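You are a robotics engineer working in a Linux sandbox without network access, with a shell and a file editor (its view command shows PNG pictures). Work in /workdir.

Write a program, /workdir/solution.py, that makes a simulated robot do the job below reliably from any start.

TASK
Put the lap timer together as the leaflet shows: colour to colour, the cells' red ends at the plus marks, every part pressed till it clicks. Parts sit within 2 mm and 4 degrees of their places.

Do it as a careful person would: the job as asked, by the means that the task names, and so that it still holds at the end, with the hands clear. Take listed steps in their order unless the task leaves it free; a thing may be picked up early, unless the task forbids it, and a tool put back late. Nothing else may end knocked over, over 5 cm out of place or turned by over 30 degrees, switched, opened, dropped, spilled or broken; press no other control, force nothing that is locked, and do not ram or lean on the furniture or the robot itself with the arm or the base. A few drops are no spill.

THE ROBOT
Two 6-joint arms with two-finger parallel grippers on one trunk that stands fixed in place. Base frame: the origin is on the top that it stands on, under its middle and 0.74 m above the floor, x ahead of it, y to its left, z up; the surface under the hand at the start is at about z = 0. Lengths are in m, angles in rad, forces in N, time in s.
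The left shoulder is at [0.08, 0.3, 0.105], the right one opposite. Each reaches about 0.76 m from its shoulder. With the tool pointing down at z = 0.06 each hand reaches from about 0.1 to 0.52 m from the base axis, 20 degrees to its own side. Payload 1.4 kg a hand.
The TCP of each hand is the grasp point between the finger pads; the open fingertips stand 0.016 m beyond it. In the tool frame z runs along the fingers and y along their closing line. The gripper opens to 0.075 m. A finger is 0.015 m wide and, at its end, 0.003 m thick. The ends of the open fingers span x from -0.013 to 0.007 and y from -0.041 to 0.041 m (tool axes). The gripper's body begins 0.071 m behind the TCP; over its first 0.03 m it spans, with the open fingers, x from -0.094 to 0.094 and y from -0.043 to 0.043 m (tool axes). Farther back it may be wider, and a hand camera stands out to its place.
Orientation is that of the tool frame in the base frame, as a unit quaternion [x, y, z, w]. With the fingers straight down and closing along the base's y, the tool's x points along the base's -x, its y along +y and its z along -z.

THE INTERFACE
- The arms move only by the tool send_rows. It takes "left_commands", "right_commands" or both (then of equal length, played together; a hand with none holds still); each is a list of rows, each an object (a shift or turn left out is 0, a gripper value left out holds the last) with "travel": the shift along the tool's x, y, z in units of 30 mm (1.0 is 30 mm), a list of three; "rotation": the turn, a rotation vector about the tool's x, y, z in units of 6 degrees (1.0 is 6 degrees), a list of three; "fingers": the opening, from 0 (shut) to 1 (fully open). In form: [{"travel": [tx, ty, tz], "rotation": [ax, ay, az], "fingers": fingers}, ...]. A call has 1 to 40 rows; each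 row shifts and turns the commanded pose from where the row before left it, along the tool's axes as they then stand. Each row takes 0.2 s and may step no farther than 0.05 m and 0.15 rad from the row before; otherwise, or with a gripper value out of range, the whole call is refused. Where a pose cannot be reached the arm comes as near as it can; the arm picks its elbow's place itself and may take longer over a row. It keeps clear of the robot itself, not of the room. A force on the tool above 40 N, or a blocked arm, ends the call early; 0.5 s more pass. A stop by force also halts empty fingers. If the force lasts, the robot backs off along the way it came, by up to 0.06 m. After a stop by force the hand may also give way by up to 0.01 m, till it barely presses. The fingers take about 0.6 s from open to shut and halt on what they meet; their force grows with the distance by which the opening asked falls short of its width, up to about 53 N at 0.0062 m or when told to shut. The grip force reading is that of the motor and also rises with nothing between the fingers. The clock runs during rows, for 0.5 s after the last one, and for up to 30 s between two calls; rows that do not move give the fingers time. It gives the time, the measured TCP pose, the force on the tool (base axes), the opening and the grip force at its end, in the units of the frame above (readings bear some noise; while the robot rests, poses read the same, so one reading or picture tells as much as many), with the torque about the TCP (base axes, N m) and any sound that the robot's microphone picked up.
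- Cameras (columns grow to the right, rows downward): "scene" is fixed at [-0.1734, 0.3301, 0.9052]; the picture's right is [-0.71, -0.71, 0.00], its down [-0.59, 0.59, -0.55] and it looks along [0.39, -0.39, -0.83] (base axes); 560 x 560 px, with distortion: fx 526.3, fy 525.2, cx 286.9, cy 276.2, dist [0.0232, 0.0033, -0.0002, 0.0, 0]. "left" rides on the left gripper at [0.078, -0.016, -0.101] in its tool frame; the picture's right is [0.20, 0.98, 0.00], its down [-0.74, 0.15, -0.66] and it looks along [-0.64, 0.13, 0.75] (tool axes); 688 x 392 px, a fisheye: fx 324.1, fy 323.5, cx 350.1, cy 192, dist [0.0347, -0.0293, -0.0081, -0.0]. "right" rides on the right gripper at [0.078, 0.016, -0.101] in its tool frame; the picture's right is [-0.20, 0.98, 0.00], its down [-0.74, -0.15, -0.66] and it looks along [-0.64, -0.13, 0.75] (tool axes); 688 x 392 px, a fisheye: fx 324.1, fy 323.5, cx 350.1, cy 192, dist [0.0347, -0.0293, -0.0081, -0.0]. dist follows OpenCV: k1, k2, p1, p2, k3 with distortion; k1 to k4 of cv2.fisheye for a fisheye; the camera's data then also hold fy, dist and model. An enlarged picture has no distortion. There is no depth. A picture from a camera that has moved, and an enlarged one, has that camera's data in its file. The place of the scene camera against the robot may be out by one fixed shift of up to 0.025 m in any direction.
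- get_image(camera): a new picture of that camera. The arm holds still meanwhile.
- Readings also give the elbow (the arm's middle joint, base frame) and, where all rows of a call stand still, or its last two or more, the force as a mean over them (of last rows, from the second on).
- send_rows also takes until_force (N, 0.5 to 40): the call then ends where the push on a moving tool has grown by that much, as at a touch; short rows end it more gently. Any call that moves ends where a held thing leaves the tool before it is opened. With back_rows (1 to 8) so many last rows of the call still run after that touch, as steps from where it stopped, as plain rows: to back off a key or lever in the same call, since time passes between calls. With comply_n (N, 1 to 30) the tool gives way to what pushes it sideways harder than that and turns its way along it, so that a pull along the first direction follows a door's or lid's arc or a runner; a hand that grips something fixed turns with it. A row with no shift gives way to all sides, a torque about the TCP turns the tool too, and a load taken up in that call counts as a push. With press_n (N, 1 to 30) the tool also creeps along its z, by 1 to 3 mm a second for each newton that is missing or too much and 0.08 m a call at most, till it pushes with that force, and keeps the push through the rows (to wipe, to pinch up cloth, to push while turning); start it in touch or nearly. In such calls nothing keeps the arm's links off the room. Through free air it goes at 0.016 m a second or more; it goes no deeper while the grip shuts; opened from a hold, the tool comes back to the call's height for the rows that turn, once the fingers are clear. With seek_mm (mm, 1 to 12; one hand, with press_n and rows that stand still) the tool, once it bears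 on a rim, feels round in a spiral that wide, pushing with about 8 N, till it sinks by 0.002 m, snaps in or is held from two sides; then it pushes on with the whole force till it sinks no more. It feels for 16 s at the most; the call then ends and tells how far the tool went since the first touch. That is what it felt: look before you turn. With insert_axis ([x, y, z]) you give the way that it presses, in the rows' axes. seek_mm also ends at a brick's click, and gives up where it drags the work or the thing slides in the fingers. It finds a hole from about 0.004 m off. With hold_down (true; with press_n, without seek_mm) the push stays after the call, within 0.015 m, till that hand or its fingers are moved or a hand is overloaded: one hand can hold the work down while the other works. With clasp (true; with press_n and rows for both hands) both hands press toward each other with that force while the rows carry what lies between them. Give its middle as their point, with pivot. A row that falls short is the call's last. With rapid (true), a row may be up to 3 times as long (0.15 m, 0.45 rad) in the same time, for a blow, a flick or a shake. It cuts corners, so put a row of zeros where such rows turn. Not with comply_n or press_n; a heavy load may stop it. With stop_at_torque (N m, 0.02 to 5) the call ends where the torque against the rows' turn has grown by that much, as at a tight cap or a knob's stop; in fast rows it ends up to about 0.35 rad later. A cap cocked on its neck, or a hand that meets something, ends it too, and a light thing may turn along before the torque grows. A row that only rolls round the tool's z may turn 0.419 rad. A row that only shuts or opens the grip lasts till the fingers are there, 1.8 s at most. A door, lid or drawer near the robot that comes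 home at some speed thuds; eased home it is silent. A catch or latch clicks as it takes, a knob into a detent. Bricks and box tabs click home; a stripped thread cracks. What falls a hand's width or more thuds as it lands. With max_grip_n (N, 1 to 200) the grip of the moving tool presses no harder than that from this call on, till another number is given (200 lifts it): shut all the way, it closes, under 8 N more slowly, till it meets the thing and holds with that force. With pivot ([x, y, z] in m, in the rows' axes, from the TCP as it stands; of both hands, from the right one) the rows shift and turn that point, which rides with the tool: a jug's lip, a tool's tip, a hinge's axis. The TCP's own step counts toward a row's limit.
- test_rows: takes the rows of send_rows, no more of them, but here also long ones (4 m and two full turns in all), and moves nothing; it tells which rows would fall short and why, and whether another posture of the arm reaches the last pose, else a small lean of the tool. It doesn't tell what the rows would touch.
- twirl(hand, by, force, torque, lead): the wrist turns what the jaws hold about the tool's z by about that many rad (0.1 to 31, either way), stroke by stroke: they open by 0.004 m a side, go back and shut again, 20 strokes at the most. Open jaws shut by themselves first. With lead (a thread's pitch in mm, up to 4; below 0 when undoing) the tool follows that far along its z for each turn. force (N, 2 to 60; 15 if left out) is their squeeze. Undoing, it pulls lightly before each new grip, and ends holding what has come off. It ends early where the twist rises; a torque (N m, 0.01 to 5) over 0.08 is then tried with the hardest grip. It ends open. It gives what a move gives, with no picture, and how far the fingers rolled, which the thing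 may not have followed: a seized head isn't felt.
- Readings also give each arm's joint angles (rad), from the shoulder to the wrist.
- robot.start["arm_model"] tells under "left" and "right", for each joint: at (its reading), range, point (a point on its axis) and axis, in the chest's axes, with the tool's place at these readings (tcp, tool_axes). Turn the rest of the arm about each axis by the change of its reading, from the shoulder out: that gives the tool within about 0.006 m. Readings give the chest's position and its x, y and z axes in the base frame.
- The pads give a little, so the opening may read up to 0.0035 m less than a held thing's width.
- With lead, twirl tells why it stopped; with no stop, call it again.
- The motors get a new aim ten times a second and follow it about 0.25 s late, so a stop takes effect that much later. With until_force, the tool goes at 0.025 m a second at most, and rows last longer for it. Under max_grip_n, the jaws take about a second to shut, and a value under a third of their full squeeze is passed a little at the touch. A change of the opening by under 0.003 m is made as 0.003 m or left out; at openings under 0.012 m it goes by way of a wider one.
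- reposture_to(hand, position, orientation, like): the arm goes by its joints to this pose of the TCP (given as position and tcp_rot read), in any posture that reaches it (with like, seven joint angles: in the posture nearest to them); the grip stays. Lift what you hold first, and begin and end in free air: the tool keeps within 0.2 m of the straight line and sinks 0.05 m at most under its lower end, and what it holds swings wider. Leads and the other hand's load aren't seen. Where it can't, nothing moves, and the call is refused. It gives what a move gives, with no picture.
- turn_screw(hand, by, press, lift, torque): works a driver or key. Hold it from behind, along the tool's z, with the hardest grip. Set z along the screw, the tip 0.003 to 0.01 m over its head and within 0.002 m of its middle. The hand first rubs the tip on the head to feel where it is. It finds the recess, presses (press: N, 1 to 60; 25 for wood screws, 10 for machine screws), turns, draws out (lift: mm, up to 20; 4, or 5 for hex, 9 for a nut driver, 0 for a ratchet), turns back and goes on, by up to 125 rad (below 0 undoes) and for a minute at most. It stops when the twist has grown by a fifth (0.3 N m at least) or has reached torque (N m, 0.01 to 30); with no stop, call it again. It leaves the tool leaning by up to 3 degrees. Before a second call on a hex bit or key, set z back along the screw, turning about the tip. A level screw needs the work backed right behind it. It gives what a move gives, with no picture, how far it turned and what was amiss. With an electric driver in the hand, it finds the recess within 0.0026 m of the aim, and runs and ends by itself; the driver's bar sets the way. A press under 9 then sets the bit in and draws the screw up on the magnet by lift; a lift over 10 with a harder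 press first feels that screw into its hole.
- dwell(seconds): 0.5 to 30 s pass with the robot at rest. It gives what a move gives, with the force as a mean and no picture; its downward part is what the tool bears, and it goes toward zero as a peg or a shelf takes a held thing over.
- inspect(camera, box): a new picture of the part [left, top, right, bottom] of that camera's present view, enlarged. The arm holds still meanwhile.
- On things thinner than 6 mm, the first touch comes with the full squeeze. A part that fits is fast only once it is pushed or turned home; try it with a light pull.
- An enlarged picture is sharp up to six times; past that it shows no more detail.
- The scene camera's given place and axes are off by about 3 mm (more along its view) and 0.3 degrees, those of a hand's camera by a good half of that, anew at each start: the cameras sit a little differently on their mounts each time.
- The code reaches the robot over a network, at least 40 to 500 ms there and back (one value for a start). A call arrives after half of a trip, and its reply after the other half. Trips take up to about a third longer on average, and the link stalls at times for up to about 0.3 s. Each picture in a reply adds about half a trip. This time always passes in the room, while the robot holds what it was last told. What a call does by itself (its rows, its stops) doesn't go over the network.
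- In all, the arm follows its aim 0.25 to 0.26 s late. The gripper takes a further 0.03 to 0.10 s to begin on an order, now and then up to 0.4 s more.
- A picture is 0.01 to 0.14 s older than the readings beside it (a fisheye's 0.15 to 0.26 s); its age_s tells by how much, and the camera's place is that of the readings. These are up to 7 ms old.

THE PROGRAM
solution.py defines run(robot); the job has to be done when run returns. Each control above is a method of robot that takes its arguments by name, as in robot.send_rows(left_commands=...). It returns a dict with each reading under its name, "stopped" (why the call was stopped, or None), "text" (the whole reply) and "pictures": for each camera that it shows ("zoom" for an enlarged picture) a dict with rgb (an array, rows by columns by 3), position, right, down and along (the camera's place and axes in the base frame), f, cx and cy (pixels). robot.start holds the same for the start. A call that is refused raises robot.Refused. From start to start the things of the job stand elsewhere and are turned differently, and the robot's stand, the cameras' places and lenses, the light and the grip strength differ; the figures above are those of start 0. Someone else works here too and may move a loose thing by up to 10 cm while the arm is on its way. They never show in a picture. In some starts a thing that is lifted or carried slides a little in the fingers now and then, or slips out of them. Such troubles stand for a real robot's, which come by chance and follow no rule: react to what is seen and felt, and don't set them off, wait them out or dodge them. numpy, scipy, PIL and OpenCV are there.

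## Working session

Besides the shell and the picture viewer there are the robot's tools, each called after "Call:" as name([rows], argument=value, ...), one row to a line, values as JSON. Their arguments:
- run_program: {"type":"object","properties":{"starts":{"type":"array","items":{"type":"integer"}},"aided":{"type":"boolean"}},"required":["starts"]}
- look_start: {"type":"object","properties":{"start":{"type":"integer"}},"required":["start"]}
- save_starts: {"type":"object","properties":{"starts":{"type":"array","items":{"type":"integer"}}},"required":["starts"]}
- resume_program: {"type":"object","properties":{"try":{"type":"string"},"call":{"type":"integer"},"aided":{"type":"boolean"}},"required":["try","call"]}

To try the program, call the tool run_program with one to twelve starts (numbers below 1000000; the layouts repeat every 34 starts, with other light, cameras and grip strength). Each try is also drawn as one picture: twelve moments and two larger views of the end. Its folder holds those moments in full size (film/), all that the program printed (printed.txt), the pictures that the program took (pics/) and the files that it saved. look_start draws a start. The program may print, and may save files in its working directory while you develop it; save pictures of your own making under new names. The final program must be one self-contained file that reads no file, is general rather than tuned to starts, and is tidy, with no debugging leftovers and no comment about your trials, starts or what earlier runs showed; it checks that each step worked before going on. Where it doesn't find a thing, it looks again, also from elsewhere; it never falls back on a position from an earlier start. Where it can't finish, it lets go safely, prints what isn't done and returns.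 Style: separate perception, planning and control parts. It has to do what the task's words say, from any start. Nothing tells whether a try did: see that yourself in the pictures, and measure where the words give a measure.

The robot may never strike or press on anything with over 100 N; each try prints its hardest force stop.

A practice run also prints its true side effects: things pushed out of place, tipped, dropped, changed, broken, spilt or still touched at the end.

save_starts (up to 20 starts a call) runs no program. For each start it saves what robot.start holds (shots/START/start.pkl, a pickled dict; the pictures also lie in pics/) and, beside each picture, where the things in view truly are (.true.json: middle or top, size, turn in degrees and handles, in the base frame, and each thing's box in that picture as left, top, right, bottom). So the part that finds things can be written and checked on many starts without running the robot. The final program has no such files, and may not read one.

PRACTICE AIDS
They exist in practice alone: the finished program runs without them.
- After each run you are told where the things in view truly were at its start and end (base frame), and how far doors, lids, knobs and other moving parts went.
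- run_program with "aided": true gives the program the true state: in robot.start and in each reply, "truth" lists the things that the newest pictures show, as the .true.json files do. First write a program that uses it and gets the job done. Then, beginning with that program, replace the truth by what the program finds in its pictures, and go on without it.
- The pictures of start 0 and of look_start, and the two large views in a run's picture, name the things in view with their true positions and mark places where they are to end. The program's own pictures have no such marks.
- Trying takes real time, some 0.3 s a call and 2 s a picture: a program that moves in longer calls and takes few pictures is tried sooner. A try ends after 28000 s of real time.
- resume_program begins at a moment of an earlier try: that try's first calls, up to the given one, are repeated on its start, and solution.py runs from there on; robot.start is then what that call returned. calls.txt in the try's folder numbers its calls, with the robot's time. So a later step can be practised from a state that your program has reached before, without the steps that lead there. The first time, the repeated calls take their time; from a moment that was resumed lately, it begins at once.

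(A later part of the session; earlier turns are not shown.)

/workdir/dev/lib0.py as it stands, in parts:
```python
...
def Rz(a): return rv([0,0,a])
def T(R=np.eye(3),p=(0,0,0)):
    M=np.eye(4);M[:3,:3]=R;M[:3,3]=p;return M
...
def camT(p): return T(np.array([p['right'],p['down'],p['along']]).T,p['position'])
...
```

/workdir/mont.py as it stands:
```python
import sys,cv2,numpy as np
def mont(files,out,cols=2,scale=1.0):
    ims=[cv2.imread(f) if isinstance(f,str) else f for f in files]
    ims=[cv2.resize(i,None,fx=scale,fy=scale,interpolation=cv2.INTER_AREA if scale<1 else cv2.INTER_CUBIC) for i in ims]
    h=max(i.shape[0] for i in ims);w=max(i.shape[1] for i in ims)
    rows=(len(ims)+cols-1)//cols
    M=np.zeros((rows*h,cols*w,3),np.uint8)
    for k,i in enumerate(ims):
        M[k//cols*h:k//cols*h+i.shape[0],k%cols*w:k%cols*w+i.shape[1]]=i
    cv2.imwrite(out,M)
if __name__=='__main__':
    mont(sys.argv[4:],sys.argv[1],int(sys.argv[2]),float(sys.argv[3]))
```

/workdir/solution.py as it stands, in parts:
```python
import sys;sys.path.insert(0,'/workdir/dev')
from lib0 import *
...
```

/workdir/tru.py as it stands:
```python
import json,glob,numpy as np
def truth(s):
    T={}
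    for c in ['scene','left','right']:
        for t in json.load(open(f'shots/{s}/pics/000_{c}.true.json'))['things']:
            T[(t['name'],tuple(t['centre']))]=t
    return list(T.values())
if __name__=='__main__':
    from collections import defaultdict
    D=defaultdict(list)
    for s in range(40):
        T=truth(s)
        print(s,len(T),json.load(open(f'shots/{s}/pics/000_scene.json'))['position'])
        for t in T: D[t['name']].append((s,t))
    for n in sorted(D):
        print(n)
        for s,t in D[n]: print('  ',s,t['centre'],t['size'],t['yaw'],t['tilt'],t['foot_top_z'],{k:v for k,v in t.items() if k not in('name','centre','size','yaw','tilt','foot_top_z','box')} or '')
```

Call:
run_program(starts=[2,9,12,19], aided=true)

```text
start 2: the program ran to its end; ended at 113 s after 74 calls; force stops 0; side effects: none; picture: runs/007_start2/film.png
truly, at the start (base frame, m): red receiver middle [0.401, 0.428, 0.011], turned -119.0 degrees; yellow receiver middle [0.498, 0.376, 0.011], turned 18.0 degrees; green receiver middle [0.473, 0.271, 0.011], turned 121.0 degrees; blue receiver middle [0.234, 0.266, 0.011], turned -172.0 degrees; purple cell middle [0.167, -0.088, 0.013], turned -88.0 degrees; processor module middle [0.233, -0.272, 0.014], turned 122.0 degrees; grey timer lid middle [0.427, -0.233, 0.024], turned -92.0 degrees; red stub aerial middle [0.341, 0.18, 0.014], turned -85.0 degrees; green stub aerial middle [0.317, 0.473, 0.008], turned 92.0 degrees; blue stub aerial middle [0.438, 0.06, 0.008], turned -102.0 degrees; orange menu knob middle [0.318, -0.363, 0.008], turned -16.0 degrees; peg block middle [0.376, 0.281, 0.011], turned -87.0 degrees; timer base middle [0.3, 0.03, 0.016], turned -90.0 degrees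; leaflet middle [0.609, 0.07, 0.133], turned -90.0 degrees; cell rest middle [0.142, -0.089, 0.004], turned -88.0 degrees
truly, at the end (base frame, m): red receiver middle [0.401, 0.428, 0.011], turned -119.0 degrees; yellow receiver middle [0.498, 0.376, 0.011], turned 18.0 degrees; green receiver middle [0.473, 0.271, 0.011], turned 121.0 degrees; blue receiver middle [0.234, 0.266, 0.011], turned -172.0 degrees; purple cell middle [0.167, -0.088, 0.013], turned -88.0 degrees; processor module middle [0.233, -0.272, 0.014], turned 122.0 degrees; grey timer lid middle [0.427, -0.233, 0.024], turned -92.0 degrees; red stub aerial middle [0.341, 0.18, 0.014], turned -85.0 degrees; yellow stub aerial middle [0.2, 0.165, 0.008], turned 129.0 degrees; green stub aerial middle [0.317, 0.473, 0.008], turned 92.0 degrees; blue stub aerial middle [0.438, 0.06, 0.008], turned -102.0 degrees; orange menu knob middle [0.318, -0.363, 0.008], turned -16.0 degrees; peg block middle [0.376, 0.281, 0.011], turned -87.0 degrees; timer base middle [0.3, 0.03, 0.016], turned -90.0 degrees; leaflet middle [0.609, 0.07, 0.133], turned -90.0 degrees; cell rest middle [0.142, -0.089, 0.004], turned -88.0 degrees
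[0.3   0.03  0.016]
left [ 0.0007 -0.0012  0.0001] [0.03 0.18 0.47] [-0.      0.0005 -0.0003] [0.2, -0.2, 0.4]
left [-0.001  -0.0002  0.0002] [-0.05  0.17 -0.4 ] [-0.0001 -0.0002  0.0004] [-0.6, -0.2, 0.7]
left [ 0.0004 -0.0005  0.0008] [0.18 0.13 0.1 ] [ 0.0003 -0.0001 -0.0001] [0.8, -0.5, 0.7]
left [ 0.0003  0.0002 -0.0004] [0.12 0.03 0.15] [ 0.      0.0002 -0.    ] [-1.1, 0.4, -0.7]
left [ 0.0005 -0.      0.0011] [0.05 0.1  0.19] [-0.0002 -0.0001  0.0001] [0.0, -0.1, -0.2]
left [ 0.0001 -0.0001  0.0001] [0.04 0.1  0.05] [-0.0002  0.0001  0.0002] [-0.6, 0.5, -0.4]
left [ 0.     -0.0001 -0.    ] [ 0.01 -0.16 -0.22] [ 0.0001  0.0002 -0.0002] [-1.6, 0.7, -0.8]
left [ 0.0002 -0.      0.0004] [-0.19 -0.36 -0.18] [ 0.0005 -0.0001  0.0002] [-0.1, -1.0, 0.9]
left [ 0.0042 -0.0015 -0.002 ] [ 0.81 -0.8   0.62] [ 0.0002 -0.0002  0.0001] [1.1, 0.3, -0.7]
left [-0.0005 -0.0009  0.0005] [-0.25 -0.05  0.28] [ 0.0001 -0.      0.0005] [0.2, -1.5, 0.4]
left [ 0.0003 -0.0001  0.0004] [-0.2   0.11  0.02] [-0.0001 -0.0001 -0.0002] [0.1, 0.5, 0.3]
left [-0.0002 -0.0001  0.0007] [-0.05  0.15  0.01] [-0.0002 -0.0001  0.0004] [-1.2, 2.0, -0.3]
right [0.0002 0.0003 0.0003] [-0.08  0.    0.08] [-0.0002 -0.0002 -0.0001] [0.0, 0.1, -0.9]
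right [-0.0003  0.0008  0.0002] [ 0.05 -0.1  -0.05] [-0.0004  0.0002  0.0002] [-0.5, 0.1, 0.3]
right [-0.0006 -0.0002 -0.0003] [-0.2   0.18  0.32] [-0.      0.0002  0.0001] [0.8, 0.3, 0.1]
right [ 0.0001 -0.0003  0.0003] [-0.    0.06 -0.09] [-0.0001 -0.      0.0001] [-0.4, 0.4, 0.5]
right [ 0.0008  0.0001 -0.0004] [ 0.16 -0.01  0.41] [ 0.      0.0001 -0.0001] [-0.6, -0.1, 0.4]
right [-0.0006  0.0002 -0.0011] [0.08 0.01 0.1 ] [-0.0002 -0.0001  0.0007] [-0.6, -0.1, -0.3]
right [-0.0007 -0.0005  0.0006] [0.26 0.13 0.08] [ 0.0001 -0.0003 -0.0004] [1.7, 1.1, 0.5]
right [ 0.0003 -0.0003  0.    ] [-0.13 -0.14 -0.07] [ 0.0004 -0.0004 -0.0005] [-0.7, -0.7, -1.0]
right [-0.0006 -0.0009 -0.0009] [ 0.34  0.06 -0.16] [ 0.0001 -0.0002 -0.0004] [-0.5, 1.2, -0.1]
right [ 0.0002 -0.0005  0.0002] [-0.09 -0.34 -0.05] [ 0.0001 -0.0002  0.0003] [-0.8, -0.1, -0.4]
right [ 0.0005 -0.0002  0.0003] [-0.06  0.35 -0.02] [-0.0002  0.0001 -0.0003] [-0.4, -1.9, -2.1]
right [ 0.0002 -0.0001  0.0002] [-0.07 -0.    0.14] [-0.0003  0.0004 -0.0001] [-1.2, -1.0, -0.4]
1798187164.4480574 176.00510621070862

start 9: the program ran to its end; ended at 100 s after 74 calls; force stops 0; side effects: none; picture: runs/007_start9/film.png
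truly, at the start (base frame, m): red receiver middle [0.428, 0.011, 0.011], turned -83.0 degrees; yellow receiver middle [0.209, 0.431, 0.011], turned 2.0 degrees; green receiver middle [0.302, 0.355, 0.011], turned -138.0 degrees; blue receiver middle [0.272, 0.231, 0.011], turned -121.0 degrees; purple cell middle [0.17, -0.218, 0.009], turned -17.0 degrees; purple cell middle [0.166, -0.053, 0.013], turned -79.0 degrees; processor module middle [0.252, -0.277, 0.014], turned 142.0 degrees; grey timer lid middle [0.403, -0.225, 0.024], turned -90.0 degrees; red stub aerial middle [0.292, 0.426, 0.008], turned -162.0 degrees; yellow stub aerial middle [0.327, 0.436, 0.008], turned -162.0 degrees; green stub aerial middle [0.157, 0.088, 0.008], turned -95.0 degrees; blue stub aerial middle [0.368, 0.492, 0.008], turned -69.0 degrees; orange menu knob middle [0.436, -0.395, 0.008], turned 155.0 degrees; peg block middle [0.38, 0.285, 0.011], turned -90.0 degrees; leaflet middle [0.601, 0.099, 0.133], turned -95.0 degrees; timer base middle [0.3, 0.03, 0.016], turned -90.0 degrees
truly, at the end (base frame, m): red receiver middle [0.428, 0.011, 0.011], turned -83.0 degrees; yellow receiver middle [0.209, 0.431, 0.011], turned 2.0 degrees; green receiver middle [0.302, 0.355, 0.011], turned -138.0 degrees; blue receiver middle [0.272, 0.231, 0.011], turned -121.0 degrees; purple cell middle [0.17, -0.218, 0.009], turned -17.0 degrees; purple cell middle [0.166, -0.053, 0.013], turned -79.0 degrees; processor module middle [0.252, -0.277, 0.014], turned 142.0 degrees; grey timer lid middle [0.403, -0.225, 0.024], turned -90.0 degrees; red stub aerial middle [0.292, 0.426, 0.008], turned -162.0 degrees; yellow stub aerial middle [0.327, 0.436, 0.008], turned -162.0 degrees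; green stub aerial middle [0.157, 0.088, 0.008], turned -95.0 degrees; blue stub aerial middle [0.368, 0.492, 0.008], turned -69.0 degrees; orange menu knob middle [0.436, -0.395, 0.008], turned 155.0 degrees; peg block middle [0.38, 0.285, 0.011], turned -90.0 degrees; leaflet middle [0.601, 0.099, 0.133], turned -95.0 degrees; timer base middle [0.3, 0.03, 0.016], turned -90.0 degrees
[0.3   0.03  0.016]
left [-0.0004  0.0002 -0.0006] [ 0.06  0.15 -0.01] [ 0.      0.0002 -0.0001] [-0.3, 1.2, -0.5]
left [ 0.0008 -0.0008  0.0003] [ 0.08 -0.17  0.33] [-0.0001 -0.0003  0.0003] [-0.2, -0.1, -0.3]
left [-0.0006  0.0005  0.0005] [ 0.1   0.11 -0.19] [-0.  0.  0.] [1.8, 0.9, 0.2]
left [ 0.0001 -0.0005 -0.0007] [-0.23  0.06  0.19] [0.     0.0001 0.0003] [-0.1, -0.8, 0.1]
left [ 0.0004  0.0001 -0.0001] [-0.2   0.15  0.14] [0.0002 0.0002 0.0004] [0.2, 0.4, -0.1]
left [ 0.0003 -0.0008 -0.0003] [ 0.08 -0.07 -0.19] [ 0.0002  0.     -0.0001] [0.4, -0.6, 0.4]
left [ 0.0009 -0.0004 -0.0011] [-0.07  0.07 -0.15] [ 0.0001  0.0003 -0.0002] [-1.7, 0.6, -0.6]
left [0.0005 0.0003 0.0005] [-0.19  0.09  0.28] [ 0.     -0.0003  0.0005] [0.9, -1.3, 0.5]
left [-0.0005 -0.0003 -0.0007] [-0.22 -0.01  0.08] [-0.0002  0.0001 -0.0003] [-0.6, 0.1, -0.8]
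left [-0.0001 -0.0004  0.0004] [-0.12 -0.08 -0.09] [ 0.0005 -0.      0.    ] [0.7, -0.3, 1.1]
left [0.0003 0.     0.0011] [0.01 0.24 0.08] [ 0.0002  0.0001 -0.0003] [0.9, 0.9, -0.8]
left [ 0.0005 -0.0005 -0.0008] [ 0.02 -0.25 -0.06] [-0.0003 -0.      0.0006] [0.2, 1.4, -0.1]
right [-0.0005  0.0002  0.0002] [ 0.05 -0.1  -0.18] [-0.0003 -0.0001 -0.0001] [0.7, 0.9, 1.3]
right [ 0.0002  0.0005 -0.0011] [-0.03 -0.21  0.02] [0.0003 0.0001 0.0006] [0.2, 0.1, 0.9]
right [0.0002 0.0004 0.0001] [-0.06 -0.35  0.01] [-0.0002  0.0003  0.0004] [0.4, -0.6, 0.1]
right [-0.0004  0.0001  0.0005] [ 0.2  -0.22 -0.29] [ 0.0004 -0.      0.0002] [-0.2, -1.4, -0.9]
right [ 0.0002 -0.0005 -0.0003] [-0.02  0.26  0.13] [-0.0001 -0.0004 -0.0006] [-0.5, -0.5, -0.2]
right [-0.0002  0.0005  0.0003] [ 0.12 -0.06 -0.08] [-0.0003 -0.0001 -0.    ] [0.2, -0.1, -0.4]
right [0.0005 0.001  0.0009] [ 0.06 -0.17  0.13] [-0.0003  0.0003  0.0001] [-0.7, -1.3, -0.3]
right [0.0003 0.0007 0.    ] [-0.03  0.29  0.13] [-0.0003  0.0003 -0.0003] [0.5, 0.3, 0.5]
right [-0.0004  0.0003 -0.0001] [ 0.12 -0.09 -0.24] [-0.0001  0.0001 -0.0003] [-1.2, -0.5, -0.6]
right [-0.0003  0.0005  0.0006] [ 0.3  -0.07 -0.05] [ 0.0004 -0.0001  0.0001] [-1.4, -0.7, -0.5]
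right [-0.0005  0.0009 -0.0003] [0.2  0.1  0.06] [ 0.0004 -0.0001  0.0001] [-0.4, -0.6, 0.3]
right [ 0.0001  0.0005 -0.0004] [-0.08  0.05 -0.08] [-0.0004 -0.     -0.0001] [-0.6, -0.3, 0.1]
1798187164.5757034 163.00927305221558

start 12: the program ran to its end; ended at 99 s after 74 calls; force stops 0; side effects: none; picture: runs/007_start12/film.png
truly, at the start (base frame, m): red receiver middle [0.153, 0.117, 0.011], turned -147.0 degrees; yellow receiver middle [0.297, 0.272, 0.011], turned -13.0 degrees; green receiver middle [0.45, 0.124, 0.011], turned -26.0 degrees; blue receiver middle [0.424, -0.08, 0.011], turned -97.0 degrees; purple cell middle [0.139, -0.149, 0.009], turned -17.0 degrees; purple cell middle [0.296, -0.256, 0.013], turned -77.0 degrees; processor module middle [0.156, -0.018, 0.014], turned 106.0 degrees; grey timer lid middle [0.489, -0.419, 0.024], turned 57.0 degrees; red stub aerial middle [0.264, 0.091, 0.008], turned 86.0 degrees; yellow stub aerial middle [0.313, 0.238, 0.008], turned -170.0 degrees; green stub aerial middle [0.396, 0.044, 0.008], turned 68.0 degrees; blue stub aerial middle [0.156, 0.078, 0.008], turned 131.0 degrees; orange menu knob middle [0.257, -0.341, 0.008], turned -70.0 degrees; peg block middle [0.384, 0.197, 0.011], turned -88.0 degrees; cell rest middle [0.272, -0.261, 0.004], turned -77.0 degrees; timer base middle [0.3, -0.07, 0.016], turned -90.0 degrees
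truly, at the end (base frame, m): red receiver middle [0.153, 0.117, 0.011], turned -147.0 degrees; yellow receiver middle [0.297, 0.272, 0.011], turned -13.0 degrees; green receiver middle [0.45, 0.124, 0.011], turned -26.0 degrees; blue receiver middle [0.424, -0.08, 0.011], turned -97.0 degrees; purple cell middle [0.139, -0.149, 0.009], turned -17.0 degrees; purple cell middle [0.296, -0.256, 0.013], turned -77.0 degrees; processor module middle [0.156, -0.018, 0.014], turned 106.0 degrees; grey timer lid middle [0.489, -0.419, 0.024], turned 57.0 degrees; red stub aerial middle [0.264, 0.091, 0.008], turned 86.0 degrees; yellow stub aerial middle [0.313, 0.238, 0.008], turned -170.0 degrees; green stub aerial middle [0.396, 0.044, 0.008], turned 68.0 degrees; blue stub aerial middle [0.156, 0.078, 0.008], turned 131.0 degrees; orange menu knob middle [0.257, -0.341, 0.008], turned -70.0 degrees; peg block middle [0.384, 0.197, 0.011], turned -88.0 degrees; cell rest middle [0.272, -0.261, 0.004], turned -77.0 degrees; timer base middle [0.3, -0.07, 0.016], turned -90.0 degrees
[ 0.3   -0.07   0.016]
left [ 0.0001  0.0009 -0.001 ] [ 0.11  0.03 -0.01] [ 0.0001 -0.0004  0.0006] [-0.6, -0.4, -0.1]
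left [-0.     -0.0015 -0.0005] [ 0.27 -0.12 -0.29] [ 0.0002  0.0004 -0.0003] [1.0, -0.8, 0.5]
left [-0.0003  0.001   0.0004] [ 0.09 -0.09 -0.13] [-0.0001  0.0002  0.0002] [0.3, 0.4, -0.9]
left [0.0008 0.     0.    ] [ 0.    0.06 -0.12] [0.0004 0.0002 0.0001] [-0.7, -1.0, 0.5]
left [-0.0004 -0.001   0.0003] [ 0.1   0.31 -0.13] [-0.0002 -0.0005  0.0003] [0.7, -0.7, 0.9]
left [-0.0004  0.0003 -0.0001] [ 0.02 -0.14 -0.33] [-0.0002 -0.0005 -0.0004] [1.7, -1.0, 1.8]
left [0.0002 0.0005 0.0013] [-0.13  0.02 -0.06] [-0.0003 -0.      0.0005] [-0.3, 0.3, 0.5]
left [-0.0006 -0.0006 -0.0003] [-0.29 -0.01  0.29] [-0.      0.0003 -0.0005] [-0.4, 0.7, 0.7]
left [-0.0013 -0.0001 -0.0004] [0.14 0.04 0.17] [ 0.0003 -0.0001  0.0003] [0.4, 0.0, 0.7]
left [ 0.0007 -0.0009  0.0004] [-0.42 -0.1  -0.08] [-0.0002 -0.     -0.0004] [-1.1, 0.9, -0.4]
left [0.0002 0.0005 0.0008] [-0.07  0.32 -0.31] [ 0.0001 -0.     -0.0001] [-1.4, 0.0, -1.1]
left [-0.0012 -0.0012  0.0001] [ 0.12  0.08 -0.07] [-0.0004  0.0001  0.0002] [0.1, 0.6, 0.1]
right [-0.0003  0.0007 -0.0005] [ 0.26  0.06 -0.07] [-0.0003  0.     -0.0002] [1.1, -0.5, -0.3]
right [-0.0006  0.0001  0.0001] [ 0.27  0.2  -0.14] [-0.0002 -0.      0.0002] [0.2, 0.1, 0.8]
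right [-0.0001 -0.0002 -0.0002] [-0.08 -0.15 -0.04] [-0.0001 -0.0002 -0.0001] [1.0, -0.1, 0.7]
right [ 0.0001  0.0012 -0.0007] [-0.16  0.17  0.07] [-0.0001  0.0001 -0.0001] [-0.9, -0.1, 0.3]
right [ 0.0009  0.0004 -0.0003] [ 0.3   0.38 -0.09] [ 0.0006 -0.0001  0.0001] [-0.4, -1.4, -1.3]
right [-0.0004  0.0006 -0.0001] [ 0.11 -0.2  -0.01] [-0.      0.0003  0.0001] [0.0, -0.7, 0.9]
right [-0.      0.0002  0.0007] [ 0.09 -0.1  -0.1 ] [-0.0002  0.0002 -0.0002] [-0.5, -0.8, -0.1]
right [-0.0012 -0.0001 -0.0002] [ 0.21  0.3  -0.07] [ 0.     -0.0002  0.0002] [-0.5, -0.7, 0.3]
right [ 0.0003 -0.      0.    ] [-0.06  0.12 -0.09] [-0.0002  0.0001 -0.0004] [-0.5, -0.5, 0.0]
right [-0.0002  0.0002  0.0003] [-0.07 -0.05  0.03] [ 0.0001 -0.0002  0.0002] [-0.2, -0.1, -0.3]
right [ 0.0012 -0.0006 -0.0001] [-0.1   0.01  0.03] [ 0.0002 -0.0002 -0.0003] [-0.5, 0.2, -1.0]
right [ 0.0001 -0.0008  0.0003] [ 0.06 -0.15 -0.03] [ 0.0001 -0.0001 -0.0001] [0.0, 1.2, 0.3]
1798187165.6511211 186.95648646354675

start 19: the program ran to its end; ended at 102 s after 74 calls; force stops 0; side effects: none; picture: runs/007_start19/film.png
truly, at the start (base frame, m): red receiver middle [0.417, 0.041, 0.011], turned 166.0 degrees; green receiver middle [0.179, 0.226, 0.011], turned 10.0 degrees; blue receiver middle [0.479, 0.164, 0.011], turned -102.0 degrees; purple cell middle [0.183, -0.081, 0.009], turned 48.0 degrees; purple cell middle [0.2, -0.256, 0.009], turned -46.0 degrees; processor module middle [0.107, -0.138, 0.014], turned 113.0 degrees; grey timer lid middle [0.459, -0.32, 0.024], turned 33.0 degrees; red stub aerial middle [0.467, -0.036, 0.008], turned -65.0 degrees; yellow stub aerial middle [0.449, 0.324, 0.008], turned -166.0 degrees; green stub aerial middle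 [0.48, 0.257, 0.008], turned 9.0 degrees; blue stub aerial middle [0.443, -0.021, 0.008], turned 100.0 degrees; orange menu knob middle [0.294, -0.26, 0.008], turned -14.0 degrees; peg block middle [0.38, 0.309, 0.011], turned -88.0 degrees; cell rest middle [0.257, -0.16, 0.004], turned -90.0 degrees; leaflet middle [0.609, 0.07, 0.133], turned -90.0 degrees; timer base middle [0.3, 0.03, 0.016], turned -90.0 degrees
truly, at the end (base frame, m): red receiver middle [0.417, 0.041, 0.011], turned 166.0 degrees; green receiver middle [0.179, 0.226, 0.011], turned 10.0 degrees; blue receiver middle [0.479, 0.164, 0.011], turned -102.0 degrees; purple cell middle [0.183, -0.081, 0.009], turned 48.0 degrees; purple cell middle [0.2, -0.256, 0.009], turned -46.0 degrees; processor module middle [0.107, -0.138, 0.014], turned 113.0 degrees; grey timer lid middle [0.459, -0.32, 0.024], turned 33.0 degrees; red stub aerial middle [0.467, -0.036, 0.008], turned -65.0 degrees; yellow stub aerial middle [0.449, 0.324, 0.008], turned -166.0 degrees; green stub aerial middle [0.48, 0.257, 0.008], turned 9.0 degrees; blue stub aerial middle [0.443, -0.021, 0.008], turned 100.0 degrees; orange menu knob middle [0.294, -0.26, 0.008], turned -14.0 degrees; peg block middle [0.38, 0.309, 0.011], turned -88.0 degrees; cell rest middle [0.257, -0.16, 0.004], turned -90.0 degrees; leaflet middle [0.609, 0.07, 0.133], turned -90.0 degrees; timer base middle [0.3, 0.03, 0.016], turned -90.0 degrees
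[0.3   0.03  0.016]
left [-0.0001 -0.     -0.0003] [-0.35 -0.08  0.2 ] [-0.      0.0003 -0.0001] [0.4, 0.2, 0.1]
left [ 0.001   0.0002 -0.    ] [ 0.01 -0.15 -0.05] [0.     0.0001 0.    ] [-0.6, 0.3, -1.1]
left [-0.0008  0.0003  0.    ] [ 0.13  0.26 -0.2 ] [ 0.0003  0.0002 -0.0002] [0.7, -0.5, 0.2]
left [ 0.0007 -0.0002 -0.0011] [-0.1  -0.16 -0.06] [-0.     -0.0002  0.0003] [-0.4, 0.8, -0.7]
left [-0.0002 -0.0001 -0.0009] [ 0.01 -0.16  0.28] [0.0001 0.0003 0.0001] [0.9, -1.7, 1.4]
left [ 0.0003  0.0003 -0.0006] [ 0.03  0.07 -0.16] [ 0.0001 -0.0001  0.0003] [0.7, -0.7, 0.4]
left [ 0.0001 -0.0001 -0.0007] [-0.    0.05  0.21] [-0.0003  0.0001 -0.0001] [-0.8, 1.1, 0.1]
left [-0.      0.0004 -0.0003] [-0.03 -0.18 -0.1 ] [ 0.0001 -0.0003  0.0001] [0.8, 0.3, 0.1]
left [ 0.0014  0.0002 -0.    ] [ 0.13 -0.16 -0.07] [-0.0001 -0.0003  0.0001] [1.9, -1.0, 0.2]
left [-0.0001  0.0002 -0.0004] [ 0.33 -0.01  0.17] [-0.0001 -0.0001  0.0002] [-1.2, 0.6, -0.6]
left [0.0002 0.0008 0.0005] [-0.12  0.21 -0.23] [-0.  0.  0.] [1.3, 0.3, 0.1]
left [-0.0005  0.0008  0.0002] [ 0.16  0.32 -0.  ] [ 0.0001 -0.0002  0.0003] [-0.5, 1.8, 0.0]
right [0.0006 0.0003 0.0008] [-0.3  -0.4  -0.02] [-0.0002  0.0004  0.0003] [-1.8, -1.7, -1.0]
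right [-0.0005 -0.0001  0.    ] [-0.09  0.08 -0.01] [0.0004 0.0001 0.0002] [0.7, 0.3, 1.0]
right [ 0.     -0.0015 -0.0001] [ 0.04 -0.05 -0.1 ] [-0.0002  0.0003 -0.0001] [0.2, 0.0, 0.9]
right [ 0.0004 -0.0001 -0.0005] [ 0.1  -0.28 -0.1 ] [-0.0001  0.0001 -0.0001] [-0.3, -0.6, 0.7]
right [-0.0007  0.0003  0.0006] [-0.33  0.32 -0.05] [-0.     -0.     -0.0003] [0.0, -1.2, 0.0]
right [-0.0001  0.0003 -0.0004] [ 0.02 -0.35 -0.01] [ 0.0005 -0.0003 -0.0001] [0.3, 0.1, -0.2]
right [-0.001   0.0001  0.0013] [-0.16 -0.25 -0.08] [-0.0002  0.0003 -0.0002] [-0.6, 0.1, 0.7]
right [ 0.0004 -0.     -0.0004] [-0.19 -0.12  0.13] [-0.0001 -0.0002 -0.0002] [0.5, 1.0, 0.5]
right [0.0008 0.0009 0.0016] [ 0.14 -0.04 -0.01] [-0.0004 -0.0001 -0.0002] [1.0, 0.1, -0.1]
right [-0.0002 -0.0001  0.0006] [0.07 0.16 0.33] [-0.0003  0.0003  0.    ] [-0.5, -1.0, -1.1]
right [ 0.0002  0.0003 -0.0008] [0.03 0.12 0.29] [-0.0002  0.0001 -0.    ] [-0.3, 0.4, -0.1]
right [ 0.0002  0.0008 -0.0003] [-0.03 -0.21 -0.03] [-0.0001 -0.0001 -0.0001] [0.1, 0.3, -0.3]
1798187164.3502574 167.03132510185242
```

```bash
cd /workdir; P=runs/007_start9/pics; ls $P | head -12; python3 mont.py v/a.png 6 0.42 $P/*zoom.png
```

```text
000_left.json
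000_left.png
000_right.json
000_right.png
000_scene.json
000_scene.png
003_zoom.json
003_zoom.png
008_zoom.json
008_zoom.png
011_zoom.json
011_zoom.png
```

View /workdir/v/a.png

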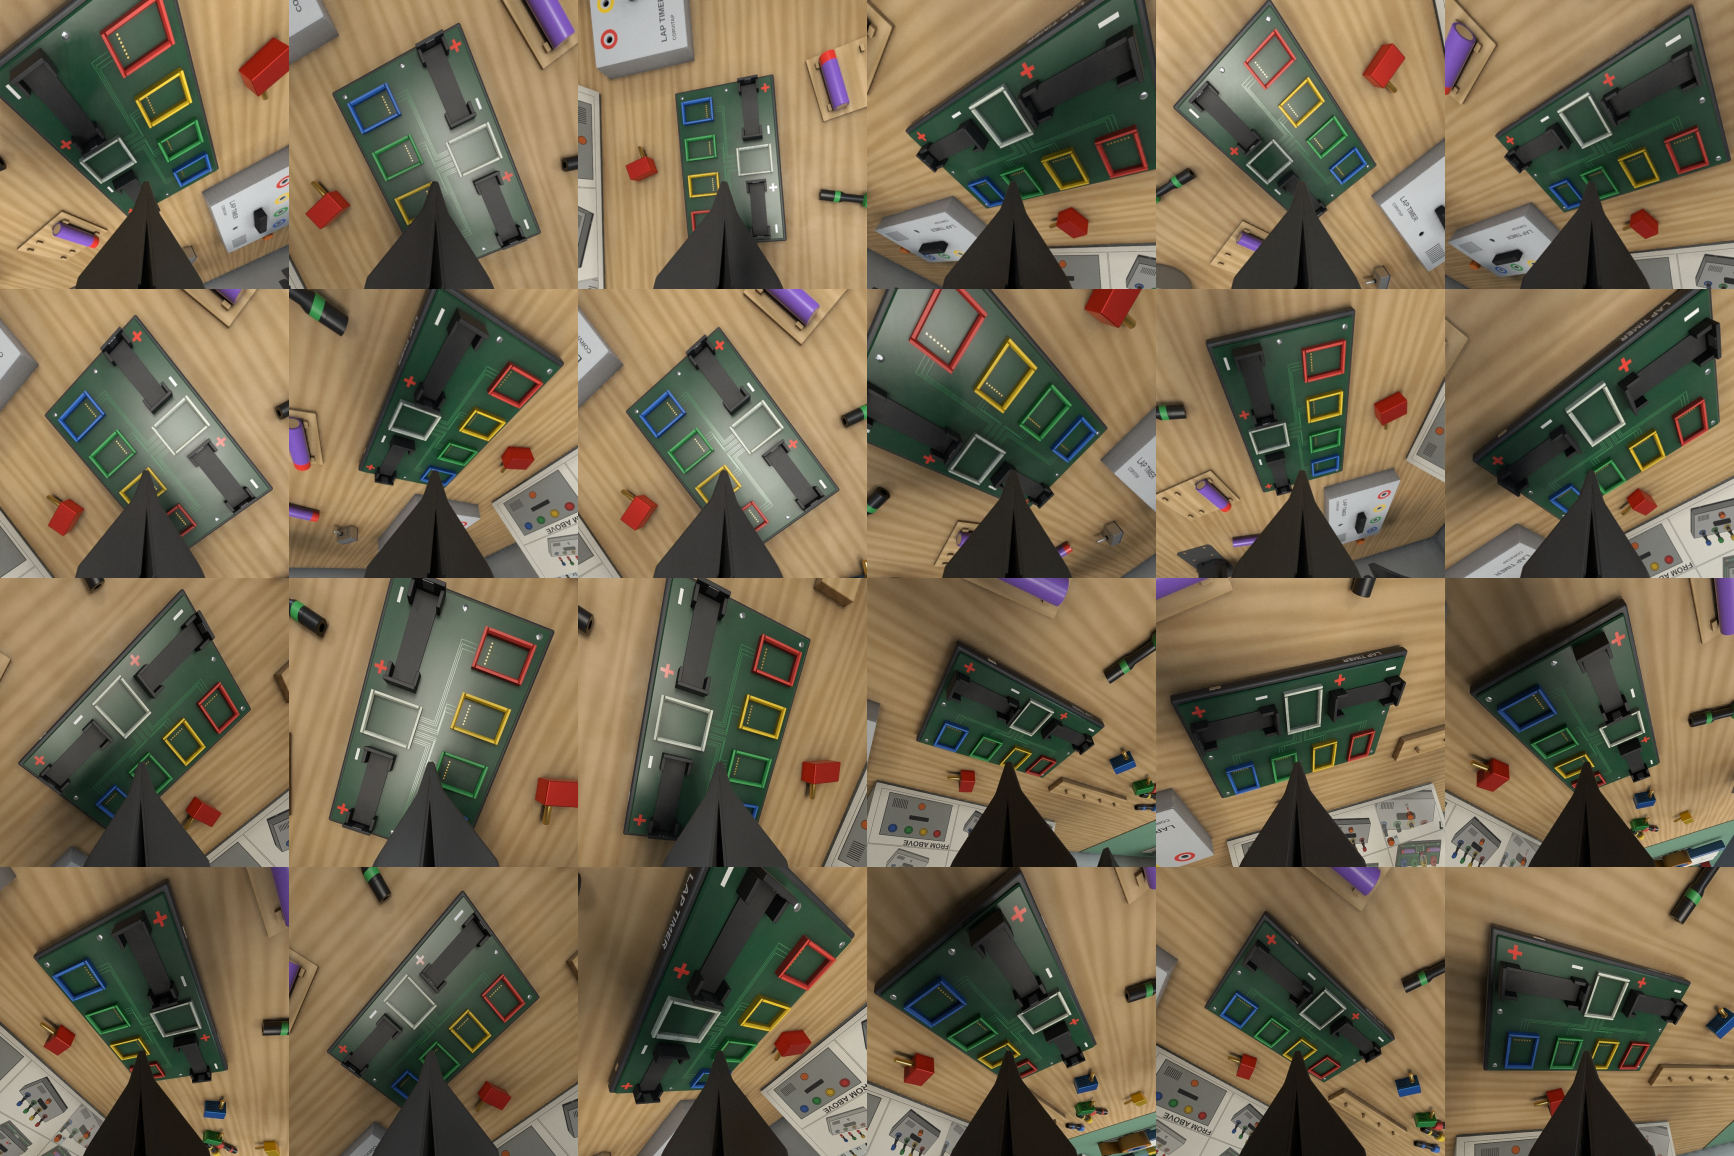

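```bash
cd /workdir/dev; cat > util.py <<'E'
import sys;sys.path.insert(0,'/workdir');sys.path.insert(0,'/workdir/dev')
from lib0 import *
import json,glob,os
from mont import mont
def load(path):
    p=json.load(open(path[:-4]+'.json'));p['rgb']=cv2.imread(path)[:,:,::-1].copy();return p
def loadrun(d):
    L=pickle.load(open(d+'/log.pkl','rb'));F=sorted(f for f in glob.glob(d+'/pics/*.png') if not os.path.basename(f).startswith('000'))
    assert len(L)==len(F),(len(L),len(F))
    for l,f in zip(L,F): l['p']['rgb']=cv2.imread(f)[:,:,::-1].copy();l['file']=f
    return L
def proj(p,X,C=None):
    C=camT(p) if C is None else C
    Y=(np.asarray(X,float)-C[:3,3])@C[:3,:3]
    return Y[...,:2]/Y[...,2:]*p['f']+[p['cx'],p['cy']]
def rect(p,M,z,xr,yr,s,C=None,grid=True):
    xs=np.arange(xr[0],xr[1],1/s);ys=np.arange(yr[1],yr[0],-1/s)
    X,Y=np.meshgrid(xs,ys);P=np.stack([X,Y,0*X+z],-1)/1000@M[:3,:3].T+M[:3,3]
    u=proj(p,P,C).astype(np.float32)
    im=cv2.remap(p['rgb'],u[...,0],u[...,1],cv2.INTER_CUBIC)[:,:,::-1].copy()
    if grid:
        for x in range(int(np.ceil(xr[0]/10))*10,int(xr[1]),10):
            for y in range(int(np.ceil(yr[0]/10))*10,int(yr[1]),10): cv2.circle(im,(int((x-xr[0])*s),int((yr[1]-y)*s)),1,(255,0,255),-1)
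            cv2.putText(im,str(x),(int((x-xr[0])*s)-10,12),0,.4,(255,255,255))
        for y in range(int(np.ceil(yr[0]/10))*10,int(yr[1]),10): cv2.putText(im,str(y),(0,int((yr[1]-y)*s)+4),0,.4,(255,255,255))
    return im
E
python3 -c "
from util import *
p=load('../runs/004_start9/pics/005_zoom.png')
M=T(Rz(-np.pi/2),[.3,.03,0])
cv2.imwrite('../v/a.png',rect(p,M,10,(-125,125),(-85,85),6))
L=loadrun('../runs/007_start9')
mont([L[i]['p']['rgb'][:,:,::-1] for i in (13,20)],'../v/b.png',2,1.3)
"
```

```text
(no output)
```

View /workdir/v/a.png

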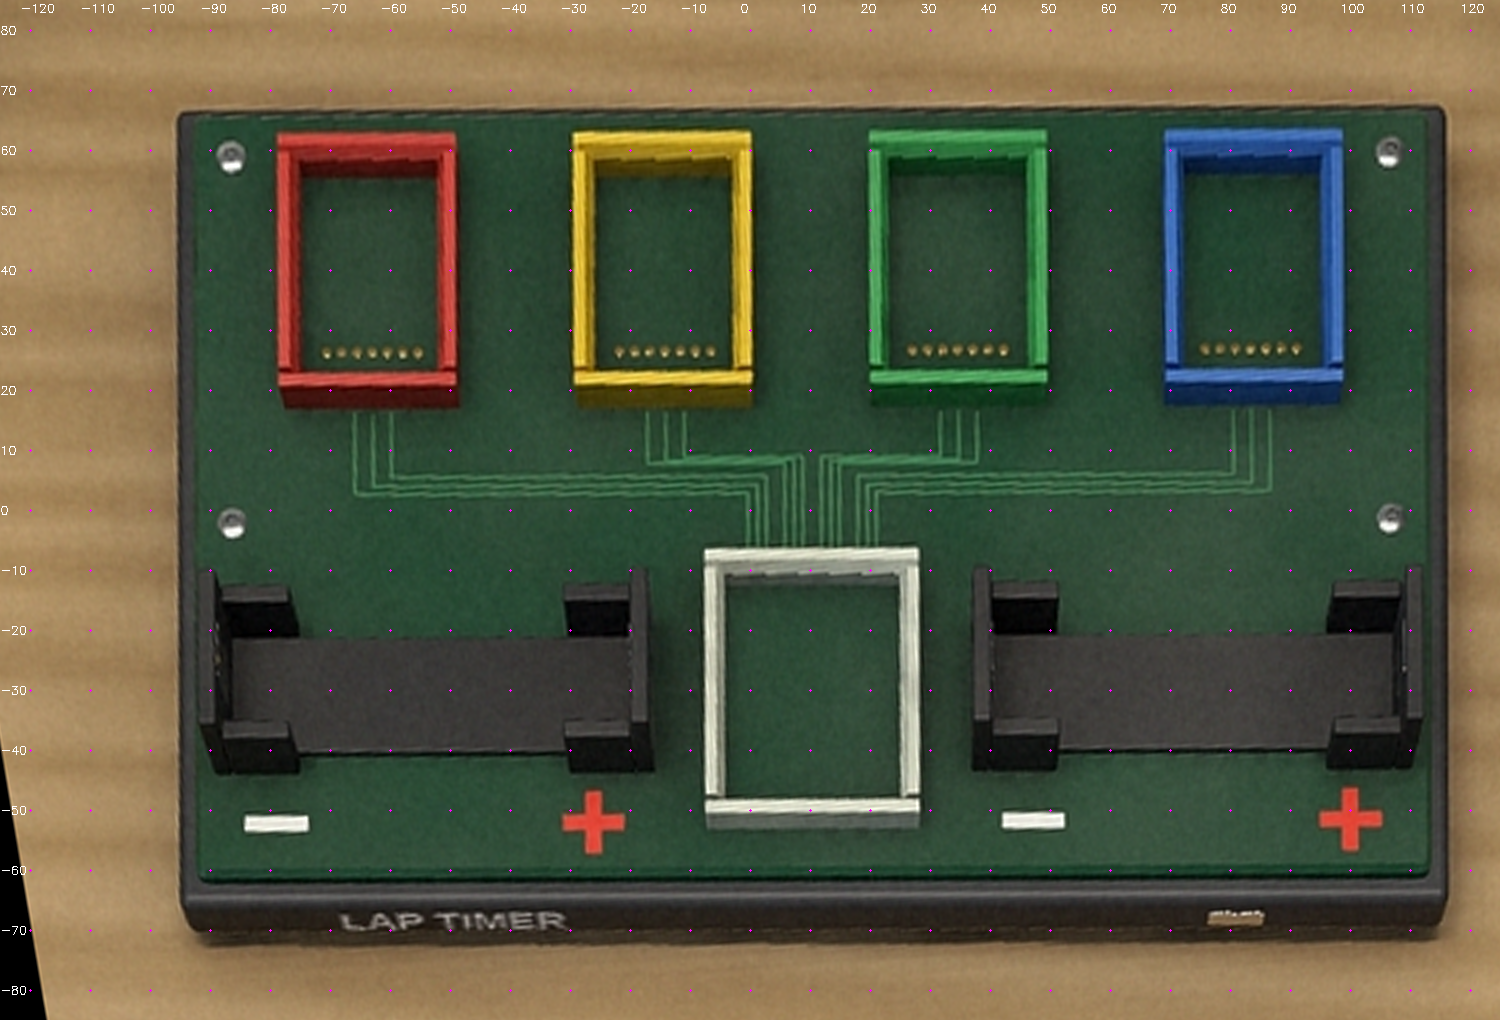

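View /workdir/v/b.png

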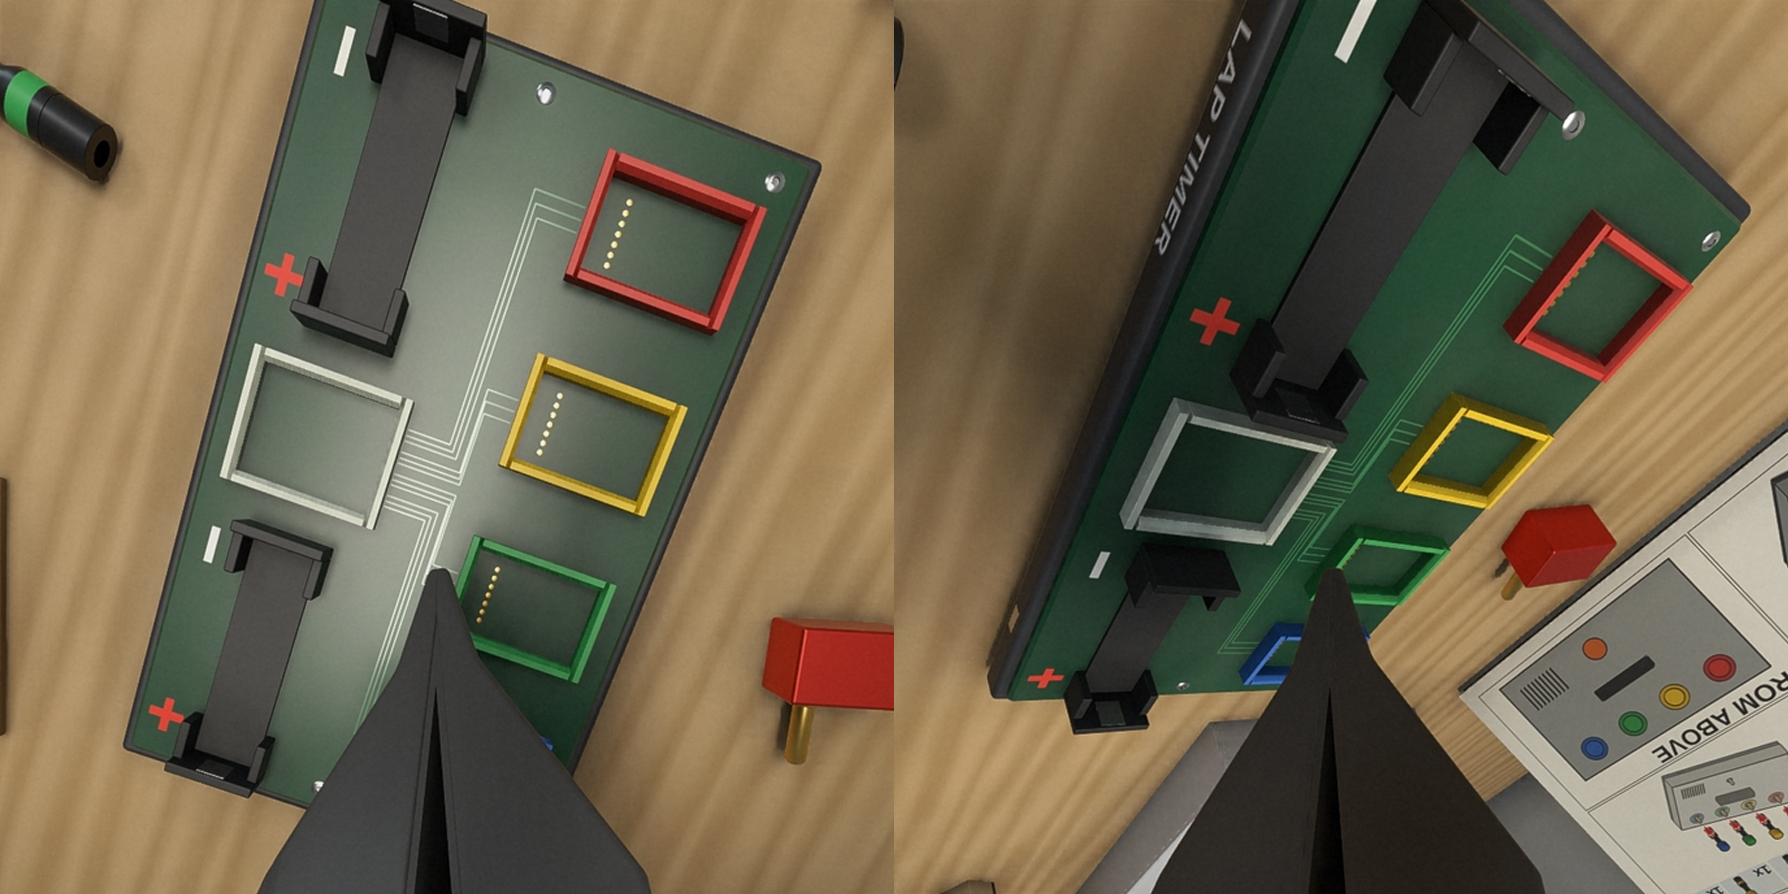

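```bash
cd /workdir/dev; cat > c1.py <<'E'
from util import *
from tru import truth
# colour statistics of wood and parts in the start pictures
for s in range(0,40,2):
    d=pickle.load(open(f'../shots/{s}/start.pkl','rb'))
    out=[]
    for c in ('scene','left','right'):
        im=d['pictures'][c]['rgb'].astype(np.float32)
        hsv=cv2.cvtColor(im/255,cv2.COLOR_RGB2HSV)
        m=(hsv[...,0]>20)&(hsv[...,0]<50)&(hsv[...,1]>.2)&(hsv[...,1]<.7)&(hsv[...,2]>.3)
        w=np.median(im[m],0)
        out.append('%s h%.0f s%.2f'%(w.astype(int),np.median(hsv[m][:,0]),np.median(hsv[m][:,1])))
    print(s,*out,round(d['pictures']['scene']['f']),round(d['pictures']['left']['f']),d['pictures']['scene']['rgb'].shape[:2],np.round(d['left_position'],3),np.round(d['right_position'],3),d['left_tcp_rot'])
E
python3 c1.py; python3 -c "
from util import *
mont([f'../shots/{s}/pics/000_right.png' for s in range(8,20)],'../v/a.png',3,0.75)"
```

```text
0 [189 160 119] h34 s0.36 [168 141 103] h35 s0.38 [134 112  82] h35 s0.38 526 324 (560, 560) [0.398 0.298 0.134] [ 0.398 -0.298  0.131] [-0.001, 1.0, -0.002, 0.0]
2 [189 152 111] h31 s0.41 [193 157 117] h30 s0.39 [140 116  87] h34 s0.38 756 324 (560, 560) [0.4   0.298 0.11 ] [ 0.397 -0.298  0.132] [-0.001, 1.0, -0.002, 0.003]
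4 [166 132  94] h31 s0.43 [172 137 102] h31 s0.40 [124 100  73] h31 s0.42 607 324 (560, 560) [0.398 0.298 0.133] [ 0.397 -0.298  0.132] [-0.001, 1.0, -0.002, 0.0]
6 [137 109  80] h32 s0.40 [151 122  89] h32 s0.41 [116  94  68] h32 s0.43 504 324 (560, 560) [0.398 0.298 0.134] [ 0.397 -0.298  0.13 ] [-0.001, 1.0, -0.001, 0.0]
8 [225 192 144] h36 s0.36 [203 170 124] h35 s0.38 [181 151 110] h35 s0.38 521 324 (560, 560) [0.399 0.298 0.122] [ 0.206 -0.517  0.132] [-0.001, 1.0, -0.001, 0.003]
10 [138 114  85] h34 s0.38 [142 113  81] h32 s0.42 [120  93  67] h30 s0.43 756 324 (560, 560) [0.398 0.298 0.132] [ 0.398 -0.298  0.131] [-0.002, 1.0, -0.001, -0.001]
12 [169 137  97] h33 s0.43 [130 106  75] h34 s0.42 [144 111  78] h30 s0.45 756 324 (560, 560) [0.399 0.298 0.132] [ 0.399 -0.298  0.13 ] [-0.001, 1.0, -0.002, 0.001]
14 [186 155 113] h34 s0.38 [164 142 105] h37 s0.35 [129 110  80] h36 s0.38 756 324 (560, 560) [0.398 0.298 0.133] [ 0.158 -0.54   0.132] [-0.001, 1.0, -0.002, 0.001]
16 [181 149 104] h35 s0.42 [160 137  97] h38 s0.39 [129 104  74] h34 s0.43 562 324 (560, 560) [0.213 0.513 0.124] [ 0.398 -0.298  0.131] [-0.001, 1.0, 0.003, -0.003]
18 [164 138 102] h35 s0.37 [141 116  85] h34 s0.39 [128 107  77] h36 s0.39 756 324 (560, 560) [0.398 0.298 0.131] [ 0.399 -0.298  0.13 ] [-0.001, 1.0, -0.002, 0.0]
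20 [142 117  86] h34 s0.39 [165 132  91] h33 s0.45 [125 103  76] h33 s0.40 470 324 (560, 560) [0.398 0.298 0.129] [ 0.397 -0.298  0.131] [-0.002, 1.0, -0.001, 0.002]
22 [142 117  85] h34 s0.39 [161 135  95] h37 s0.41 [128 104  73] h34 s0.43 450 324 (560, 560) [0.398 0.298 0.136] [ 0.398 -0.298  0.131] [-0.001, 1.0, -0.002, 0.0]
24 [147 118  86] h32 s0.41 [143 114  82] h31 s0.42 [135 111  83] h32 s0.39 756 324 (560, 560) [0.397 0.298 0.132] [ 0.399 -0.298  0.131] [-0.001, 1.0, -0.002, -0.003]
26 [151 123  87] h34 s0.42 [141 115  79] h35 s0.43 [121  97  68] h33 s0.44 571 324 (560, 560) [0.398 0.298 0.129] [ 0.398 -0.298  0.131] [-0.001, 1.0, -0.002, 0.002]
28 [157 129  87] h36 s0.44 [152 120  81] h33 s0.46 [126 105  75] h35 s0.40 552 324 (560, 560) [0.399 0.298 0.121] [ 0.4   -0.298  0.13 ] [-0.001, 1.0, -0.001, 0.002]
30 [150 121  86] h33 s0.42 [163 131  92] h32 s0.42 [110  85  62] h29 s0.45 512 324 (560, 560) [0.172 0.534 0.133] [ 0.398 -0.298  0.131] [-0.001, 1.0, 0.004, -0.002]
32 [169 136  96] h33 s0.43 [138 109  72] h34 s0.47 [128 100  70] h31 s0.45 756 324 (560, 560) [0.399 0.298 0.132] [ 0.398 -0.298  0.131] [0.0, 1.0, -0.002, 0.001]
34 [141 119  87] h35 s0.38 [142 119  87] h36 s0.38 [143 112  79] h31 s0.45 497 324 (560, 560) [0.398 0.298 0.134] [ 0.398 -0.298  0.131] [-0.001, 1.0, -0.002, 0.0]
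36 [171 133  91] h31 s0.47 [193 154 104] h33 s0.45 [147 114  77] h32 s0.47 527 324 (560, 560) [0.4   0.298 0.11 ] [ 0.397 -0.298  0.132] [-0.001, 1.0, -0.002, 0.004]
38 [177 149 113] h34 s0.36 [142 114  86] h31 s0.38 [98 83 64] h34 s0.35 596 324 (560, 560) [0.398 0.298 0.133] [ 0.397 -0.298  0.132] [-0.001, 1.0, -0.002, 0.0]
```

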